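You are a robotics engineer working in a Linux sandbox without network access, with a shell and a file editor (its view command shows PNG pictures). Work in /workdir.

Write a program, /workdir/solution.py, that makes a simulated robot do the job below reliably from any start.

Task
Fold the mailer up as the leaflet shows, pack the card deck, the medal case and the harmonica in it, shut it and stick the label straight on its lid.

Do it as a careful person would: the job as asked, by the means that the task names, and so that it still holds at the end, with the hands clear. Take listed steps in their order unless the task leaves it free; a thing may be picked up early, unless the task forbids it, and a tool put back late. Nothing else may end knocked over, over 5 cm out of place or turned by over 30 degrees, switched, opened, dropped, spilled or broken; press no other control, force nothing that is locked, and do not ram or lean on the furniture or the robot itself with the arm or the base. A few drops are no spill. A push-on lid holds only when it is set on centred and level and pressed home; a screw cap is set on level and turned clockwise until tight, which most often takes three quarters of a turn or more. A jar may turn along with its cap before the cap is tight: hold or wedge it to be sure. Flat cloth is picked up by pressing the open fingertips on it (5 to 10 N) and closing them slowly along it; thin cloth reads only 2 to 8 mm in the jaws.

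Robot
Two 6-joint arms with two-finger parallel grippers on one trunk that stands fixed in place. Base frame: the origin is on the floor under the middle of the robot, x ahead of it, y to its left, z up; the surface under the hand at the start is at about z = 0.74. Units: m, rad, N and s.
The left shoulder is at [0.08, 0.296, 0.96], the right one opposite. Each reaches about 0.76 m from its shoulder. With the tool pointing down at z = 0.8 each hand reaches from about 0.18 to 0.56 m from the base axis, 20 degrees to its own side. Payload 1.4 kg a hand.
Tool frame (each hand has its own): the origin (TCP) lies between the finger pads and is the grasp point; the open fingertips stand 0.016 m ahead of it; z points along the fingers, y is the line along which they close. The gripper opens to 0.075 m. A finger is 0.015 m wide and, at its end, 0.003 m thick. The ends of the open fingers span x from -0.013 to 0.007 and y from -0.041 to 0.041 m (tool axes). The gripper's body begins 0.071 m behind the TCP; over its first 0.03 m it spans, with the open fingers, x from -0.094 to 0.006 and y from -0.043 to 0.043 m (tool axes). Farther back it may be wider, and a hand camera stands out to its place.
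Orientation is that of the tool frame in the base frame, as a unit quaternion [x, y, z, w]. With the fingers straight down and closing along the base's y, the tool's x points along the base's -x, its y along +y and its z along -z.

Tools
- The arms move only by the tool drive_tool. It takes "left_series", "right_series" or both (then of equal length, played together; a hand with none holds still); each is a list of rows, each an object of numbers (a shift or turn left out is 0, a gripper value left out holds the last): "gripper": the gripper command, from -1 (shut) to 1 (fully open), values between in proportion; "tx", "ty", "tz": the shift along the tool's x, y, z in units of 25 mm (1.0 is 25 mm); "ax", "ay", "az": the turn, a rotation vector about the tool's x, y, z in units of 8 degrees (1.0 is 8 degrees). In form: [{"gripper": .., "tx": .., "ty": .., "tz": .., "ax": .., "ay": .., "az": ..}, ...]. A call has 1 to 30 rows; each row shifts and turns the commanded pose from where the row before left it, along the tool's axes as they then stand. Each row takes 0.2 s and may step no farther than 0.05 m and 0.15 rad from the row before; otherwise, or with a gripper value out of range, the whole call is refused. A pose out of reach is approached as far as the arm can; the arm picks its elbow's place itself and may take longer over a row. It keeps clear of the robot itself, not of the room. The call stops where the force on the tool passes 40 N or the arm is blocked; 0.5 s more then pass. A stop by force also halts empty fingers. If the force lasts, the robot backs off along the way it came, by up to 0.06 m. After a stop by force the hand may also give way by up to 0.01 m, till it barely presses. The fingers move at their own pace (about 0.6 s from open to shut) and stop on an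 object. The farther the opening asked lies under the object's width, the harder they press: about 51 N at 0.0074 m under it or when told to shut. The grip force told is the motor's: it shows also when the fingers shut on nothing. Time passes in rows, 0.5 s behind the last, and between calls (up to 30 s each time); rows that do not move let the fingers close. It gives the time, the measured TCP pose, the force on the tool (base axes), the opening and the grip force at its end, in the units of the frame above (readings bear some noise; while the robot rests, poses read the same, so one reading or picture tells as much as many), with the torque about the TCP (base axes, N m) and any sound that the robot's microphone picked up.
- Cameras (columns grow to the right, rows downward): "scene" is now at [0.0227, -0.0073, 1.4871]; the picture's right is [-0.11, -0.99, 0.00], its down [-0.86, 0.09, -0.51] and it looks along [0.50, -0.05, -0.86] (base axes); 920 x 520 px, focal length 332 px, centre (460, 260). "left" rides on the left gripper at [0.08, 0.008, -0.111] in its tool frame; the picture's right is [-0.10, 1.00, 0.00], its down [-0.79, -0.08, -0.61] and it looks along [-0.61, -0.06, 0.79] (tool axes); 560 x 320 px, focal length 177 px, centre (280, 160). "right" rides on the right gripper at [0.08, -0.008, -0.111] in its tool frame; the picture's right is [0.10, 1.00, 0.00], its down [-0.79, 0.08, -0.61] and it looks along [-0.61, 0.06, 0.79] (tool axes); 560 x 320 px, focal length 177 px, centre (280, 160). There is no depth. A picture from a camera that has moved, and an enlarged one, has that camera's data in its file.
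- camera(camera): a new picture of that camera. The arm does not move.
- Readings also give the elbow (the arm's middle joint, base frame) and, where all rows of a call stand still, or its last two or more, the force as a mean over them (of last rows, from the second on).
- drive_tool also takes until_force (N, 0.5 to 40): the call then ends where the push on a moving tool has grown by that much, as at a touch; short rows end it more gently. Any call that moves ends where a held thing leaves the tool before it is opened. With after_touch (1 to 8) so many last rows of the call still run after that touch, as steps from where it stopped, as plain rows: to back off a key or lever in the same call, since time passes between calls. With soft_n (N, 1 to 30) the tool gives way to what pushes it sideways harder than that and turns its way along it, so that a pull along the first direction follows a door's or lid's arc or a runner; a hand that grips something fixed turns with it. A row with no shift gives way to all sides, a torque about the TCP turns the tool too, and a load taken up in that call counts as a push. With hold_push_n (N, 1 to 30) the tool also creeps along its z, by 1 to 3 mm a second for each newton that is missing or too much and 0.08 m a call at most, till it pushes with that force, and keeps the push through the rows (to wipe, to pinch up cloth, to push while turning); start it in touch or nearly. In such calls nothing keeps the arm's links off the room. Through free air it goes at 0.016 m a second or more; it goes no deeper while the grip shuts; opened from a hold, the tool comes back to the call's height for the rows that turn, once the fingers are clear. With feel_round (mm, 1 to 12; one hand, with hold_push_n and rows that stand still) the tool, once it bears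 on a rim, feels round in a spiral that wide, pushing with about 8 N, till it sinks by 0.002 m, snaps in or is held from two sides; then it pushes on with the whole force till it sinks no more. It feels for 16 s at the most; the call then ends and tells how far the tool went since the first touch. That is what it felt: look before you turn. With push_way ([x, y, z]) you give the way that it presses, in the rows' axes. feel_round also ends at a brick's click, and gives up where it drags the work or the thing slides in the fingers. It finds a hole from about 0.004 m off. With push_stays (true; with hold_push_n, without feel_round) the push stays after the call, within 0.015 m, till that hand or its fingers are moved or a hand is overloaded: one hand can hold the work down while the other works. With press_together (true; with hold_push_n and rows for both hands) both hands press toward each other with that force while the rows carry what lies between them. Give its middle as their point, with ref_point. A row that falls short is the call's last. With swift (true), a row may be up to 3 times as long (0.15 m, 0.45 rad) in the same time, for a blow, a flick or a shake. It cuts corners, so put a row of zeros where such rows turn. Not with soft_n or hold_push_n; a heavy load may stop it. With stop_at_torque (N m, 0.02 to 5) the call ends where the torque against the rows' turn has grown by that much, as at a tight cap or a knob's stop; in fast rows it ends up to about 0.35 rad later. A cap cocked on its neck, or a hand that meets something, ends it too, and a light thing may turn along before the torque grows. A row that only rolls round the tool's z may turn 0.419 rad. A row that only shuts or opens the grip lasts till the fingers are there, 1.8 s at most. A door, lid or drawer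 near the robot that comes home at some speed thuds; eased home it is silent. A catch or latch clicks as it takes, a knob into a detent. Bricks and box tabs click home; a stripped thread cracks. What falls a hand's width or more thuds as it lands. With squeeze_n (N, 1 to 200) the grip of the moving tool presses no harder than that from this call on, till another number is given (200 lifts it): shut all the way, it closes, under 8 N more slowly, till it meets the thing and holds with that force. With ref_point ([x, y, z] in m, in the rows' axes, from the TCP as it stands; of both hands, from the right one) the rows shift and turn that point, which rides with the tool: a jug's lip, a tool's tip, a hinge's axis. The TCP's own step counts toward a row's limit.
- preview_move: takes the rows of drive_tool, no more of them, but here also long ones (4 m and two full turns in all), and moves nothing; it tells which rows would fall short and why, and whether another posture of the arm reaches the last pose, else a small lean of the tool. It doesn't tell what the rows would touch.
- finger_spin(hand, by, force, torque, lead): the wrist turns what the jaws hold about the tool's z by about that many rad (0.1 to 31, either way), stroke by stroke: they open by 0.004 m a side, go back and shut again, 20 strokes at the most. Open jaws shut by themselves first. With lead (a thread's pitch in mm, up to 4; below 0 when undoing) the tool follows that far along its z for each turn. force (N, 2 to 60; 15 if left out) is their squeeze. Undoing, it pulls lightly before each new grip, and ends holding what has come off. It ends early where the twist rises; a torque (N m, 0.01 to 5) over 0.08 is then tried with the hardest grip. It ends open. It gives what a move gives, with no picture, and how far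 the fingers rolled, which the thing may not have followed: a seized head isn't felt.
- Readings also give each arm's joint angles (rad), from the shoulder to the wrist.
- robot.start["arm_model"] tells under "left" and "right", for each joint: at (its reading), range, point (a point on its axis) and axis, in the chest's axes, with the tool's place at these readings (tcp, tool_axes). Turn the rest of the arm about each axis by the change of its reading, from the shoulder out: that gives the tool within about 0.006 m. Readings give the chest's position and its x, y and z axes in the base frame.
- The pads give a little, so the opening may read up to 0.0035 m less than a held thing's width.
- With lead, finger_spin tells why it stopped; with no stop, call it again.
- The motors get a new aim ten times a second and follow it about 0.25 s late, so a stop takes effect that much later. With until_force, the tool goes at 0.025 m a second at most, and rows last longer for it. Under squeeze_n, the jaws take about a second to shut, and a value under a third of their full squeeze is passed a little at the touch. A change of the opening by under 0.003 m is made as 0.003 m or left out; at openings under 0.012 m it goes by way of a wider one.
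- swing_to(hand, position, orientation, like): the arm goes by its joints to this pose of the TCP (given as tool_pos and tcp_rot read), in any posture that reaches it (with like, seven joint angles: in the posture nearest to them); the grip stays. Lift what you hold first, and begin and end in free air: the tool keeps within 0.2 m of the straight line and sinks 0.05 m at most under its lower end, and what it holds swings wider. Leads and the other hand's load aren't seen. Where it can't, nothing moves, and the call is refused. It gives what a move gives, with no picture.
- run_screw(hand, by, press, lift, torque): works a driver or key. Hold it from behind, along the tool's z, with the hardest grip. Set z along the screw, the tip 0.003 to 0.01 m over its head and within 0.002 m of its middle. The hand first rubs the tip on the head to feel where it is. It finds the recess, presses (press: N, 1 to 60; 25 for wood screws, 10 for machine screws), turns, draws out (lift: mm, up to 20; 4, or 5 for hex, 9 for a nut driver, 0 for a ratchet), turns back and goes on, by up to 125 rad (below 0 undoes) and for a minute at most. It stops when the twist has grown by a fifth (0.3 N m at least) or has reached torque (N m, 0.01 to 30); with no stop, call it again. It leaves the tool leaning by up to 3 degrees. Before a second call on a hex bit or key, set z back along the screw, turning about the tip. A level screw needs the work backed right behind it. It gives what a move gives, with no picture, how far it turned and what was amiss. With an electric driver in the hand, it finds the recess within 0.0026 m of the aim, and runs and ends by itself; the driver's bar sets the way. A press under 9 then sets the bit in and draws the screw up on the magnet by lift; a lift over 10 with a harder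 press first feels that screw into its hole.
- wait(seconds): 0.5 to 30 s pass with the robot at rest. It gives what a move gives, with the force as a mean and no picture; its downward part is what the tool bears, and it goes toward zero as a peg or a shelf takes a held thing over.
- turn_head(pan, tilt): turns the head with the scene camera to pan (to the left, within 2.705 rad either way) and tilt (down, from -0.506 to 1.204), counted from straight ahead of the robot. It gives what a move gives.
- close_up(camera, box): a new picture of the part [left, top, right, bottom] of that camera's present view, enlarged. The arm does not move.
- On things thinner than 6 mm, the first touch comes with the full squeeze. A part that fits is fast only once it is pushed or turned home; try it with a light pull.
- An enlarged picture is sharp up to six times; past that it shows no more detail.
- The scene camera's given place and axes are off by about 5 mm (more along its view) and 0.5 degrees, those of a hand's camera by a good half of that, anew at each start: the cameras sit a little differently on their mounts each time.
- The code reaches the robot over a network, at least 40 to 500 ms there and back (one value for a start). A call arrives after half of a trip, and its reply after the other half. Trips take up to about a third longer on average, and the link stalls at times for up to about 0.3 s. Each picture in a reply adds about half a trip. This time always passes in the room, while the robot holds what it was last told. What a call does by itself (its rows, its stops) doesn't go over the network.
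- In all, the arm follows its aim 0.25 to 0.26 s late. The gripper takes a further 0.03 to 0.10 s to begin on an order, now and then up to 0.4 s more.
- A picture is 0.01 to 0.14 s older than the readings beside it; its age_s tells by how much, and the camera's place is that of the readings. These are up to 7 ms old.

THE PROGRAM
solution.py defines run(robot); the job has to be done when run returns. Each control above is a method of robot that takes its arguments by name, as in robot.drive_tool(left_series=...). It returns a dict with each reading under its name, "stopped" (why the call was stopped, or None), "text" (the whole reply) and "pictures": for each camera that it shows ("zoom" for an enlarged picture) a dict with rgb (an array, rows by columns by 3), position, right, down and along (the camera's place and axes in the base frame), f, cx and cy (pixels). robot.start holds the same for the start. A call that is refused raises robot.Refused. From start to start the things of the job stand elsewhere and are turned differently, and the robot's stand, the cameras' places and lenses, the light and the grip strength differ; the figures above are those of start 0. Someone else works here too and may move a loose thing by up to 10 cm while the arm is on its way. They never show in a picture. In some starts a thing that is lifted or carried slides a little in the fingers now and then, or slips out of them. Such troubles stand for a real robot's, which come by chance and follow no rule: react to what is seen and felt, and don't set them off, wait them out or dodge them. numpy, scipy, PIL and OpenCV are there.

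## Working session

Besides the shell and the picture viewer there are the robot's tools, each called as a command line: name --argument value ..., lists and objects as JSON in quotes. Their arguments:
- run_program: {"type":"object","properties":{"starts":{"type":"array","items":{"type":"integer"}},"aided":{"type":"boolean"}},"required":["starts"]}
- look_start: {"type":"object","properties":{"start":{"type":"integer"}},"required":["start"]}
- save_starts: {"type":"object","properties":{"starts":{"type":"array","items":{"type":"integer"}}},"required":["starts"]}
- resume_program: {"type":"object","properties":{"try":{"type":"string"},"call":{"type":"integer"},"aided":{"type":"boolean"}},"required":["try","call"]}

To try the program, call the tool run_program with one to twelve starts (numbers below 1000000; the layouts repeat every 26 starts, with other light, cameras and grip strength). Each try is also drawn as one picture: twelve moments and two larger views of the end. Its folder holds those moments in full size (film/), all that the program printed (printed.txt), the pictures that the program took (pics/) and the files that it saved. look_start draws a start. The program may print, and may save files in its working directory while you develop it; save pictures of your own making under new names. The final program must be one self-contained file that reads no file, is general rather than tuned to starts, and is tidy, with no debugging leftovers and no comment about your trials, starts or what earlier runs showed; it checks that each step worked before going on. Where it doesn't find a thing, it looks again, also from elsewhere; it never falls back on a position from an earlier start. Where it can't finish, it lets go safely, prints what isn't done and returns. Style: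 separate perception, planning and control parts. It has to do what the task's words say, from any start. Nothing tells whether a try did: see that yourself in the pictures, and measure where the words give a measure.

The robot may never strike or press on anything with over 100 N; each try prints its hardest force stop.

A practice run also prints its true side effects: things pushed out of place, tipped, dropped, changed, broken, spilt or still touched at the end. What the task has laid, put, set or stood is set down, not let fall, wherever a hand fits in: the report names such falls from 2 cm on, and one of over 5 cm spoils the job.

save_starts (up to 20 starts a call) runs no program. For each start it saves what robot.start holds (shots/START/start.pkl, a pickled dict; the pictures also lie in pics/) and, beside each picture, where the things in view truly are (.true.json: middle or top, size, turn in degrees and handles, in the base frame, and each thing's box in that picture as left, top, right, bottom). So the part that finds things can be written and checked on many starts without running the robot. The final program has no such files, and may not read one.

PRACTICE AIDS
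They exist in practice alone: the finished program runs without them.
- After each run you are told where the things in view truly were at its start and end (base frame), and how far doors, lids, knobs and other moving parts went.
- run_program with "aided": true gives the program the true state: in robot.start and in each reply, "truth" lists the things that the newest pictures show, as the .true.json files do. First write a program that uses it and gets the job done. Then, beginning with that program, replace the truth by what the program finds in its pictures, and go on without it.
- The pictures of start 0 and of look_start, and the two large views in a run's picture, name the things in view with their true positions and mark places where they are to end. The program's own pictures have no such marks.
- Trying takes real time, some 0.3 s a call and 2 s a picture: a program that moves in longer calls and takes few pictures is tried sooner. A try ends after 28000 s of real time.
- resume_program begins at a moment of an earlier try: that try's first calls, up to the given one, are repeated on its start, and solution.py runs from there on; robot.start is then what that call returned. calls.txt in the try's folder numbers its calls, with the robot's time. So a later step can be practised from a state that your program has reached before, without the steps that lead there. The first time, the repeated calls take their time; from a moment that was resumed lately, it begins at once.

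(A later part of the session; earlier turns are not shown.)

```bash
cd /workdir && for f in exp/p2.py exp/p3.py exp/p4.py exp/p6.py exp/lab0.py dev/h.py dev/mk dev/q3.py dev/q4.py; do echo "## $f"; cat $f; done
```

```text
## exp/p2.py
def roll2(b, P, top=215, hold=12):
    s = SIGN[P]; see = dict(half=.13, at=(s * .11, 0, .04)); inner = P + ' inner wall'
    for k in range(4):
        m = b.m; out = m.way(s, 0, 0); th = m.angles[P + ' outer wall']; a = total(m, P)
        h = edge_height(m, inner, (s * .2487, 0)); flat = h < .008; d = 0 if flat else min(.016, h - .003); lean = 10 if flat else 24; N = 5
        rows = [(a, th, m.angles[P + ' wall top'], lean, d, N, 0, .048)] + [r for r in [(25, 13, 6, lean, d, N, 1, .048), (45, 30, 8, 24, d + .005, N * .5, 1, .048), (62, 48, 8, 28, .042, 0, 1.3, .048), (104, 90, 8, 28, .042, 0, 1.5, .048), (120, 90, 20, 28, .042, 0, 4, .048), (188, 90, 86, 20, .042, 0, 5, .048),
            (205, 90, 88, 10, .042, -1, 5, .04)] if r[0] > a + 5]
        path, st = side_stroke2(m, P, rows); b.check2(P, path, st, 'side'); b.check(P, *path)
        A = np.array([total(x, P) for x in st]); n = np.argmax(A > 50)
        if flat: dz = flick(b, P, path[:n], out)
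        else:
            w = path[0].but(force=0 * EZ); b.travel(P, w.but(out * .02 + .005 * EZ)); b.c.move(P, w.but(out * .008), w); b.c.move(P, *path[:n + 1], pace=.012)
        b.look('part', **see, need={inner: 5})
        if total(b.m, P) > 25 or 'DRY' in globals(): break
    else: raise Setback('flick')
    b.c.move(P, *path[n:], pace=.012); b.st(P, 'rolled'); b.look(**see); b.c.wait(hold)
    w = path[-1].but(force=0 * EZ); b.c.move(P, w, w.but(-out * .01 + .03 * EZ), w.but(out * .0 + .11 * EZ), pace=.015); b.look('rest', **see)
    assume(b, **{P + '_outer_wall': 50, P + '_wall_top': 47, P + '_inner_wall': 20})
def nut2(m, P, theta0, phi0, y=.008):
    s = SIGN[P]; inward = m.way(-s, 0, 0); cam = m.way(0, -1, 0); path, states = [], []; cap = np.interp(phi0, [70, 100], [42, 62])
    def add(st, at, toward, lean, opening, tilt):
        A = aimed(leaning(inward, lean), cam) @ turned(EY, -tilt)
        path.append(Waypoint(A, at, fingertip(A, toward, opening), opening)); states.append(st)
    for alpha, theta, gap, lift in ramp([(theta0 + phi0, theta0, .005, .007), (theta0 + phi0 + 8, theta0 + 8, 0, .007), (90 + phi0, 90, -.002, .006), (max(210, 95 + phi0), 90, -.002, 0)], 8):
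        phi = alpha - theta; top = min(phi * .8, 50 + phi * .25)
        st = m.folded({P + ' outer wall': theta, P + ' wall top': top, P + ' inner wall': phi - top}); F = st.frames()
        outer = place(F[P + ' outer wall'], [s * .148, y, -CARD / 2 - gap]); inner = place(F[P + ' inner wall'], [s * .212, y, -CARD / 2]); up = -F[P + ' inner wall'][:3, 2]
        d = inner + up * lift - outer; want = np.degrees(np.arctan2(d[2], d @ inward))
        add(st, inner + up * (lift * np.clip((cap - want) / 8 + 1, 0, 1) + max(gap, 0)), inward, min(cap, want), np.linalg.norm(d), 26)
    for phi, z, tilt in ((130, .046, 28), (140, .038, 32), (150, .03, 36), (158, .024, 40), (165, .021, 42)):
        d = np.radians(180 - phi); add(side_state(m, P, 90, phi), m.point(s * .098, y, z), -inward, 0, .0084 + (.074 - z) * np.tan(d) + .0015 / np.cos(d), tilt)
    return path, states
def crack(b, P):
    s = SIGN[P]; m = b.m; c = b.c; see = dict(half=.13, at=(s * .11, 0, .04))
    path, st = nut2(m, P, m.angles[P + ' outer wall'], m.angles[P + ' wall top'] + m.angles[P + ' inner wall'])
    b.check2(P, path, st, 'nut'); b.check(P, *path); log('   check', [(int(w.opening * 1e3), int(np.degrees(np.arccos(-w.axes[2, 2])))) for w in path])
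    b.travel(P, path[0].but(-.045 * path[0].axes[:, 2]))
    for part in np.array_split(np.arange(len(path)), 4):
        c.move(P, *[path[i] for i in part], pace=.008); b.st(P, 'nom %d' % total(st[part[-1]], P)); b.look(**see)
        if b.m.angles[P + ' wall top'] < 35 and 'DRY' not in globals(): raise Setback('top')
    w = Waypoint(path[-1].axes, m.point(s * .095, .008, .021), TIP, 0); c.settings = {'squeeze_n': 15}; c.move(P, w); c.grip(P, 15); b.st(P); b.look('15N', **see); b.save('sq')
    c.grip(P, 4)
    for f in (12, 20):
        c.move(P, w.but(-.008 * EZ, force=-f * EZ)); b.st(P); b.look('down', **see)
    w = w.but(target=place(c.hands[P].pose, TIP)); c.settings = {'squeeze_n': 200}; c.move(P, w, *[w.but(opening=.024)] * 3, w.but(.01 * EZ, opening=.024), w.but(.09 * EZ, opening=.024), pace=.012); b.look('open', **see)
def seat(b, P):
    s = SIGN[P]; m = b.m; c = b.c; see = dict(half=.13, at=(s * .11, 0, .04))
    w = Waypoint(aimed(-EZ, m.way(0, -1, 0)) @ turned(EY, -25), m.point(s * .0935, 0, .077), TIP + EX * .005, 0); b.check(P, w)
    b.travel(P, w.but(.015 * EZ)); c.move(P, w, w.but(force=-22 * EZ)); b.st(P); c.wait(8); c.move(P, w, w.but(.04 * EZ)); b.look('seated', **see)
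PALM = np.array([.006, 0, -.071])
def edge_press(b, P, forces=(15, 24)):
    s = SIGN[P]; m = b.m; c = b.c; see = dict(half=.13, at=(s * .11, 0, .04)); inward = m.way(-s, 0, 0)
    A = aimed(leaning(inward, 38), inward); w = Waypoint(A, m.point(s * .091, 0, .078), (-.016, 0, .004), 0); b.check(P, w)
    b.travel(P, w.but(.02 * EZ)); c.move(P, w)
    for f in forces: c.move(P, w.but(force=-f * EZ)); b.st(P); b.look('edge', **see)
    c.wait(5); c.move(P, w, w.but(.04 * EZ)); b.look('seated', **see)
## exp/p3.py
PAD = np.array([-.002, 0, .009])
def grasps(item):
    out = []
    for flip in (0, 180):
        for tilt in (-30, -15, 0, 12, 24, 36, 48):
            A = aimed(-EZ, turned(EZ, flip) @ EX) @ turned(EY, -tilt); low = (A @ (TIP_CORNERS - PAD).T)[2].min()
            out.append(frame(A, EZ * (.003 - item.size[2] / 2 - low) - A @ PAD))
    return np.array(out)
def rate_poses(room, side, T, opening, lift, skip):
    arm = room.hands[side].arm; shape = T.shape[:-2]; T = T.reshape(-1, 4, 4); score = np.full(len(T), .02)
    for up in (0, lift / 2, lift):
        q, slack = arm.reach(frame(T[:, :3, :3], T[:, :3, 3] + up * EZ)); score = np.minimum(score, slack * .08); live = score > 0
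        if live.any():
            g = room.gaps(side, q[live], opening, skip=[*skip, 'arm']); g.pop('table')
            score[live] = np.minimum(score[live], np.min([np.minimum(*p) for p in g.values()], 0))
    return score.reshape(shape)
def plan_transfer(room, side, name, places, under=()):
    item = room.blocks[name]; G = grasps(item); skip = [name, 'base', *under]
    pick = rate_poses(room, side, item.pose @ G, WIDE_OPEN, .03, skip)
    put = rate_poses(room, side, places[:, None] @ G, item.size[1] + .012, .09, skip)
    score = np.minimum(pick, put) + .1 * (pick + put) - .01 * abs(places[:, None, 2, 1]); k, g = np.unravel_index(score.argmax(), score.shape)
    log('   check transfer', name, side, k, g, mm(pick[g]), mm(put[k, g]), np.round(inverse(room.mailer.pose) @ places[k], 2)[:3, :2].T.ravel())
    return G[g], places[k]
def held(T, **k): return Waypoint(T[:3, :3], place(T, PAD), PAD, **k)
def transfer(b, side, name, G, to):
    c = b.c; item = b.room.blocks[name]; h = b.hands[side]; w = held(item.pose @ G, opening=WIDE_OPEN)
    b.travel(side, w.but(.035 * EZ)); c.move(side, w); b.st(side, 'at item'); c.grip(side, 12); b.st(side, 'gripped'); w = w.but(opening=0)
    b.room.blocks.pop(name); a, d = item.size[0] / 2 - .01, item.size[1] / 2 - .01; I = inverse(G)
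    h.arm.load = capsule_spheres([(5, place(I, [-a, y, 0]), place(I, [a, y, 0]), .012) for y in (-d, d)])
    c.move(side, w.but(.03 * EZ)); b.st(side, 'lifted'); w = held(to @ G, opening=0)
    b.travel(side, w.but(EZ * (TABLE_Z + .11 - to[2, 3]))); c.move(side, w.but(.01 * EZ), pace=.012); c.move(side, w, w.but(force=-2 * EZ), pace=.005); b.st(side, 'set')
    h.arm.load = NO_LOAD; w = w.but(opening=item.size[1] + .012); c.settings = {'squeeze_n': 200}
    c.move(side, *[w.but(force=-1 * EZ)] * 3, w.but(EZ * (TABLE_Z + .11 - to[2, 3])), pace=.012)
    b.room.blocks[name] = Block(to[:3, 3], np.degrees(np.arctan2(to[1, 0], to[0, 0])), item.size)
def pack(b):
    under = []
    for k, (name, side) in enumerate((('card deck', 'left'), ('medal case', 'left'), ('harmonica', 'right'))):
        m = b.m; yaws = [a for a in range(0, 360, 15) if name != 'harmonica' or abs(wrap(a, 180)) < 50]
        half = b.room.blocks[name].size[1] / 2; most = np.degrees(.0035 / half)
        places = np.array([m.pose @ frame(turned(EZ, a) @ turned(EX, r), (0, .0, .0015 + .0085 + .017 * k + half * abs(np.sin(np.radians(r))))) for a in yaws for r in (0, most, -most)])
        if k == 2: park(b, 'left')
        transfer(b, side, name, *plan_transfer(b.room, side, name, places, under)); under.append(name)
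    park(b, 'right'); b.look('packed', half=.15); log([(n, b.robot.T[n]['centre'], b.robot.T[n]['yaw']) for n in under]); b.save('packed')
## exp/p4.py
def bites(points, ways):
    """Tool poses in the flat blank's axes that bite a panel at points, pointing along ways (deg)."""
    return np.array([frame(A, np.array([*p, 0]) - A @ PAD) for p in points for a in ways for d in [turned(EZ, a) @ EX] for f in (1, -1) for A in [aimed(d, f * np.cross(EZ, d))]])
def plan_clamp(room, side, panel, G, states, others=(), down=0, opening=.024):
    arm = room.hands[side].arm; score = np.full(len(G), .025); why = np.zeros(len(G), object)
    def cut(live, v, name):
        idx = np.flatnonzero(live); why[idx[v < score[idx]]] = name; score[idx] = np.minimum(score[idx], v)
    for k, m in enumerate(states):
        q, slack = arm.reach(m.frames()[panel] @ G); cut(score > -9, slack * .08, 'slack%d' % k); live = score > min(0, np.sort(score)[-8:][0] - 1e-9); q = q[live]
        qc = q - down * arm.jacobian(q, PAD)[:, 2] / JOINT_STIFFNESS; o = opening if k == 0 else .003
        for n, (f, r) in room.gaps(side, q, o, mailer=m, skip=['arm', panel]).items(): cut(live, np.minimum(f + .008, r), n + str(k))
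        cut(live, room.gaps(side, q, o, mailer=m, skip=['arm'])['mailer'][1] + .01, 'palm')
        for a in (q, qc): cut(live, room.robot_margin(side, a, others), 'robot')
    k = np.argmax(score); log('   check clamp', side, panel, mm(score[k]), why[k], mm(place(G[k], PAD)), np.round(G[k][:3, 2], 2), np.round(G[k][:3, 0], 2))
    return G[k], score[k]
def biting(m, panel, G, **k): return held(m.frames()[panel] @ G, **k)
def clamp(b, side, panel, G, down=0, opening=.024):
    w = biting(b.m, panel, G, opening=opening)
    b.travel(side, w.but(-.04 * w.axes[:, 2])); b.c.move(side, w, pace=.012); b.c.move(side, *[w.but(opening=0)] * 4, w.but(opening=0, force=-down * EZ)); b.st(side, 'clamp')
def unclamp(b, side, opening=.024):
    w = b.hands[side].goal.but(force=0 * EZ); b.c.move(side, w, *[w.but(opening=opening)] * 3, w.but(-.05 * w.axes[:, 2], opening=opening), pace=.012)
def front_bites(side): return bites([(SIGN[side] * x, -.114) for x in (.035, .05, .065)], range(30, 151, 15))
def wing_touches(m, P, top):
    name = P + ' lid wing'; a = m.angles[name]; l0 = m.angles['lid']
    T = sweep(m, name, (SIGN[P] * .138, .188), np.r_[a - 20, np.linspace(a, top, 19)], .14, a - 5, lambda x: {'lid': l0 + 7 * np.cos(np.radians(x)) * np.clip((x - a) / 14, 0, 1)}); T[0].mailer = m
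    return T
def fold_wing(b, P, top=152, hold=10):
    name = P + ' lid wing'; m = b.m; path, margin = plan_pokes(b.room, P, wing_touches(m, P, top)); I = inverse(m.pose)[:3, :3]; see = dict(half=.16, at=(SIGN[P] * .05, .03, .11))
    log('   check wing', name, 'margin %.3f' % margin, [np.round(I @ w.axes[:, 2], 1).tolist() for w in path[::6]])
    b.travel(P, path[0]); b.c.move(P, *path[:10], pace=.01); b.look(**see, need={name: 70}); b.c.move(P, *path[10:], pace=.01); b.st(P, 'wing end'); b.look(**see, need={name: top}); b.c.wait(hold)
    w = path[len(path) // 2].but(force=0 * EZ)
    b.c.move(P, *[p.but(force=0 * EZ) for p in path[:len(path) // 2:-2]], w, w.but(-.04 * w.axes[:, 2]), pace=.015)
    b.look('rest', **see, need={name: 90}); assume(b, **{name: 90})
def crank_tuck(b, P, top=150, hold=10):
    m = b.m; s = SIGN[P]; a = m.angles['tuck flap']; st = [m.folded({'tuck flap': x}) for x in np.linspace(a, top, 6)]; see = dict(half=.16, at=(0, .03, .15))
    G, _ = plan_clamp(b.room, P, 'tuck flap', bites([(s * x, y) for x in (.062, .068) for y in (.275, .287, .297)], [90 + s * d for d in range(60, 181, 10)]), st, None)
    clamp(b, P, 'tuck flap', G); path = [biting(m.folded({'tuck flap': x}), 'tuck flap', G, opening=0) for x in np.linspace(a, top, 16)]
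    b.c.move(P, *path, pace=.012); b.st(P, 'cranked'); b.look(**see, need={'tuck flap': top}); b.c.wait(hold)
    b.c.move(P, *path[:8:-1], pace=.012); unclamp(b, P); b.look('rest', **see, need={'tuck flap': 85}); assume(b, tuck_flap=85)
## exp/p6.py
def label_bite(bend, skew, flip):
    """Tool axes in the label's frame."""
    n = turned(EX, -bend) @ EZ; z = turned(n, skew) @ turned(EX, -bend) @ EY
    return aimed(z, flip * np.cross(n, z))
## exp/lab0.py
def run(robot):
    b = Lab(robot, CAL12); dry_look(b); c = b.c; R = b.robot
    for n in ('card deck', 'medal case', 'harmonica'): b.room.blocks.pop(n)
    b.blocks = lambda: None
    L = R.T['label']; T = frame(turned(EZ, L['yaw']), L['centre']); uv = project(b.scene, place(T, [0, .02, -.01]))
    R.close_up(camera='scene', box=[int(uv[0] - 80), int(uv[1] - 45), int(uv[0] + 80), int(uv[1] + 45)])
    for at, lean, cam in (((0, -.01, .04), 10, -T[:3, 1]), ((0, -.05, .03), 55, -T[:3, 1])):
        w = Waypoint(aimed(leaning(T[:3, 1], lean), cam), place(T, at), opening=.075); b.check('right', w); b.travel('right', w); R.camera(camera='right')
    R.close_up(camera='right', box=[160, 30, 440, 190])
    log(R.T['label'], R.T['label feeder'])
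## dev/h.py


# ---------------------------------------------------------------- dev harness
import pickle, base64, time, os
np.set_printoptions(suppress=True, linewidth=200)
LOG = open('log.txt', 'w')
def log(*a):
    print(*a, file=LOG, flush=True)
def mm(v): return np.round(np.asarray(v) * 1e3, 1) if np.ndim(v) else round(float(v) * 1e3, 1)
def short(n): return ''.join(w[0] for w in n.split()).upper() if n != 'lid' else 'LID'

class Spy:
    """Wraps the robot: counts calls, collects the truth."""
    def __init__(s, robot, n0=0):
        s._r = robot; s.start = robot.start; s.Refused = robot.Refused; s.n = n0; s.T = {}; s.fresh = {}; s.last = robot.start; s.seen = set()
        s.note(robot.start)
    def note(s, r):
        t = r.get('truth') or []
        if isinstance(t, dict): t = t.get('things', [])
        if t: s.fresh = {x['name']: x for x in t}; s.T.update(s.fresh)
        for l in r.get('text', '').split('\n'):
            if l.strip() and not l.startswith(('time', 'left_', 'right_', 'chest', 'head pan', 'left joints allow', 'right joints allow', 'taken')) and 'of its own' not in l and l[:40] not in s.seen:
                log('   TEXT', s.n, l[:300])
                if 'pic' in l: s.seen.add(l[:40])
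        if r.get('stopped'): log('   STOP', s.n, r['stopped'])
    def __getattr__(s, name):
        f = getattr(s._r, name)
        def call(**k):
            r = f(**k); s.n += 1; s.note(r)
            if 'left_tool_pos' in r: s.last = r
            return r
        return call
    def known(s): return set(s.fresh) | {'mailer ' + n for n in s.fitted}
    def mailer(s, old=None):
        m = s.T['mailer']; a = dict(old.angles) if old else dict.fromkeys(CREASES, 0.0)
        for n in CREASES:
            if 'mailer ' + n in s.fresh: a[n] = s.fresh['mailer ' + n]['now']
        yaw = m['yaw']
        M = Mailer(m['centre'][0], m['centre'][1], yaw, a)
        seen = [n for n in CREASES if 'mailer ' + n in s.fresh]; free = set()
        for n in seen:
            p = PANELS[n].parent
            while p != 'base':
                if p not in seen: free.add(p)
                p = PANELS[p].parent
        free = sorted(free); s.fitted = set(free)
        if free:
            def res(v):
                F = M.folded(dict(zip(free, v))).frames()
                return np.r_[np.concatenate([place(F[n], centroid(n)) - s.fresh['mailer ' + n]['centre'] for n in seen]), 1e-5 * (v - [a[n] for n in free])]
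            M = M.folded({n: round(float(v), 1) for n, v in zip(free, least_squares(res, [a[n] + 1. for n in free]).x)})
        return M
def centroid(n):
    M = cv2.moments((PANELS[n].corners[:, :2] * 1e3).astype(np.float32)); return np.array([M['m10'], M['m01'], 0]) / M['m00'] / 1e3

def project(p, P):
    P = np.asarray(P, float) - p['position']; z = P @ np.array(p['along'])
    return np.stack([p['cx'] + p['f'] * (P @ np.array(p['right'])) / z, p['cy'] + p['f'] * (P @ np.array(p['down'])) / z], -1)

class Lab:
    def __init__(s, robot, cal=None):
        if 'arm_model' not in robot.start: robot.start['arm_model'] = ARM_MODEL
        s.robot = Spy(robot); s.c = Controller(s.robot); s.hands = s.c.hands; s.room = Room(s.hands)
        s.scene = robot.start['pictures'].get('scene')
        for h in SIDES:
            if cal: s.hands[h].arm.errors = np.array(cal[h]); s.hands[h].adopt_reading()
        if 'STATE' in globals():
            st = pickle.loads(base64.b64decode(STATE)); s.robot.n = st['n']; s.scene = st['scene']; s.room.mailer = Mailer(*st['m']); s.robot.T = st['T']
            for h in SIDES:
                d = st[h]; d['goal'] = Waypoint(**d['goal']); vars(s.hands[h]).update(d)
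        else: s.room.mailer = s.robot.mailer()
        s.blocks()
    def blocks(s):
        T = s.robot.T
        if 'label' in T and 'feeder' not in s.room.blocks:
            a = np.radians(T['label']['yaw']); s.room.blocks['feeder'] = Block(np.array([*T['label']['centre'][:2], .7775]) + .02 * np.array([-np.sin(a), np.cos(a), 0]), T['label']['yaw'], (.12, .155, .075))
        for n in ('card deck', 'medal case', 'harmonica'):
            if n in T: s.room.blocks[n] = Block(T[n]['centre'], T[n]['yaw'], T[n]['size'])
    def save(s, name):
        st = {'n': s.robot.n, 'scene': {k: v for k, v in s.scene.items() if k != 'rgb'}, 'm': (s.m.x, s.m.y, s.m.yaw, s.m.angles), 'T': s.robot.T}
        for h in SIDES:
            H = s.hands[h]; st[h] = dict(command=H.command, aim=H.aim, lead=H.lead, goal=vars(H.goal))
        pickle.dump(st, open(f'cp_{name}.pkl', 'wb')); log('CHECKPOINT', name, s.robot.n)
    @property
    def m(s): return s.room.mailer
    def look(s, tag='', half=0.3, at=(0, .05, .03), cams=(), need=()):
        uv = project(s.scene, s.m.point(*at)); r = half * s.scene['f'] / .85
        box = [max(0, int(uv[0] - r)), max(0, int(uv[1] - r * .57)), min(920, int(uv[0] + r)), min(520, int(uv[1] + r * .57))]
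        s.robot.close_up(camera='scene', box=box); s.room.mailer = s.robot.mailer(s.m); seen = s.robot.known()
        for c in cams:
            s.robot.camera(camera=c); s.room.mailer = s.robot.mailer(s.m); seen |= s.robot.known()
        for n in need:
            if 'mailer ' + n not in seen:
                uv = project(s.scene, place(s.m.folded({n: need[n]}).frames()[n], PANELS[n].corners.mean(0)))
                s.robot.close_up(camera='scene', box=[int(uv[0] - 25), int(uv[1] - 14), int(uv[0] + 25), int(uv[1] + 14)])
                s.room.mailer = s.robot.mailer(s.m.folded({n: need[n]})); seen |= s.robot.known()
        m = s.m; s.blocks()
        log('  LOOK', s.robot.n, tag, m.x, m.y, m.yaw, 'tilt', s.robot.T['mailer'].get('tilt'), {short(n) + ('' if 'mailer ' + n in seen else '?'): a for n, a in m.angles.items() if abs(a) > 1})
    def st(s, side, tag=''):
        h = s.hands[side]; I = inverse(s.m.pose)
        log(f"{s.robot.n:3d} {tag:10s} {side[0]} at={mm(place(I, place(h.pose, h.goal.point)))} miss={mm(I[:3, :3] @ h.miss())} F={np.round(I[:3, :3] @ h.force(), 1)} Fr={np.round(-I[:3, :3] @ s.robot.last[side + '_contact_force'], 1)} w={h.opening * 1e3:.1f}")
    def travel(s, side, w, margin=0.02, skip=()):
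        h = s.hands[side]; q, slack = h.arm.reach(w.pose)
        if slack < 0: log('UNREACH', side, slack, np.round(q, 2))
        opening = max(h.opening, w.opening or 0)
        path = s.room.route(side, h.aim, q, opening, margin, skip)
        if path is None:
            log('NOROUTE', side, {k: mm(v) for k, v in s.room.gaps(side, q, opening).items()}); path = [h.aim, q]
        s.c.glide(side, path, w)
    def check(s, side, *path, tag='', mailer=None):
        h = s.hands[side]; q, slack = h.arm.reach(np.array([w.pose for w in path]))
        g = s.room.gaps(side, q, path[-1].opening or 0, mailer=mailer)
        log('   check', tag, side, 'slack %.2f' % slack.min(), {k: (int(a.min() * 1e3), int(b.min() * 1e3)) for k, (a, b) in g.items() if min(a.min(), b.min()) < .03})
    def check2(s, side, path, states, tag='', skip=()):
        h = s.hands[side]; worst = {}; slack = 9
        for k in np.unique(np.linspace(0, len(path) - 1, 10).astype(int)):
            q, sl = h.arm.reach(path[k].pose); slack = min(slack, sl)
            for n, v in s.room.gaps(side, q, path[k].opening or 0, mailer=states[k], skip=['arm', *skip]).items():
                for j in (0, 1):
                    if v[j] < worst.get((n, j), (.02,))[0]: worst[n, j] = (v[j], k)
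        log('   check2', tag, side, len(path), 'slack %.2f' % slack, {n + '.' + 'fb'[j]: (int(v * 1e3), int(k)) for (n, j), (v, k) in worst.items()})
    def radial(s, side, p, lean=15, roll=0):
        out = unit((p - s.hands[side].arm.base) * [1, 1, 0]); z = leaning(out, lean)
        return aimed(z, turned(EZ, roll) @ -out)

## dev/mk
#!/usr/bin/env python3
# usage: dev/mk exp [start] [run:checkpoint] -> solution.py, then a dry run
import sys,glob,base64,os,pickle
os.chdir('/workdir');sys.path.insert(0,'dev');import u
a=sys.argv[1:];S=a[1] if len(a)>1 else '12'
src=''.join(open(f).read() for f in sorted(glob.glob('src/*.py'))+['dev/cal12n.py','dev/h.py'])
if len(a)>2:
    r,c=a[2].split(':');f=glob.glob('runs/%03d_*/cp_%s.pkl'%(int(r),c))[0];b=open(f,'rb').read()
    src+='\nSTATE=%r\nARM_MODEL=%r\n'%(base64.b64encode(b).decode(),u.start(abs(int(S))%26)['arm_model']);print('resume',os.path.dirname(f),'call',pickle.loads(b)['n'])
for e in a[0].split('+'): src+='\n'+open(f'exp/{e}.py').read()
open('solution.py','w').write(src);os.system('python3 dev/fake.py '+S)
## dev/q3.py
import sys; sys.path.insert(0,'/workdir/dev'); import u, glob, numpy as np
g={'DRY':True,'log':lambda *a:None,'mm':lambda v:np.round(np.asarray(v)*1e3,1)}
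exec(''.join(open(f).read() for f in sorted(glob.glob('/workdir/src/*.py')))+''.join('\n'+open(f'/workdir/exp/{e}.py').read() for e in 'prim p2 p3 p4 p5'.split()),g); globals().update(g)
st=u.start(12); hands={s:Hand(st,s) for s in SIDES}; room=Room(hands)
BOX={n:0. for n in CREASES}
for n in CREASES:
    if not any(k in n for k in('lid','tuck')): BOX[n]=90.
## dev/q4.py
exec(open('/workdir/dev/q3.py').read()); exec(open('/workdir/exp/p6.py').read())
for S in range(26):
    st=u.start(S); hands={s:Hand(st,s) for s in SIDES}; room=Room(hands); L=u.truth(S)['label']; T=frame(turned(EZ,L['yaw']),L['centre']); arm=hands['right'].arm
    M=Mailer(.39,0,-90).pose@frame(np.eye(3),(.02,0,.0745)); out=[]
    for bend in (20,30,40,50):
        best=(-9,)
        for skew in (-30,-15,0,15,30):
            for flip in (1,-1):
                A=label_bite(bend,skew,flip); G=frame(A,np.array([0,-.031,.002])-A@TIP); A2=label_bite(25,skew,flip); G2=frame(A2,np.array([0,-.031,.006])-A2@TIP)
                P=np.array([T@G,T@G@frame(np.eye(3),(0,0,-.03)),frame(np.eye(3),(0,0,.06))@T@G,M@G2,frame(np.eye(3),(0,0,.05))@M@G2]); q,sl=arm.reach(P)
                sc=min(sl.min()*.08,room.robot_margin('right',q,[],.03).min())-abs(skew)*.0002
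                if sc>best[0]: best=(sc,skew,flip)
        out.append((int(best[0]*1e3),*best[1:]))
    print(S,L['centre'][:2],L['yaw'],out)
```

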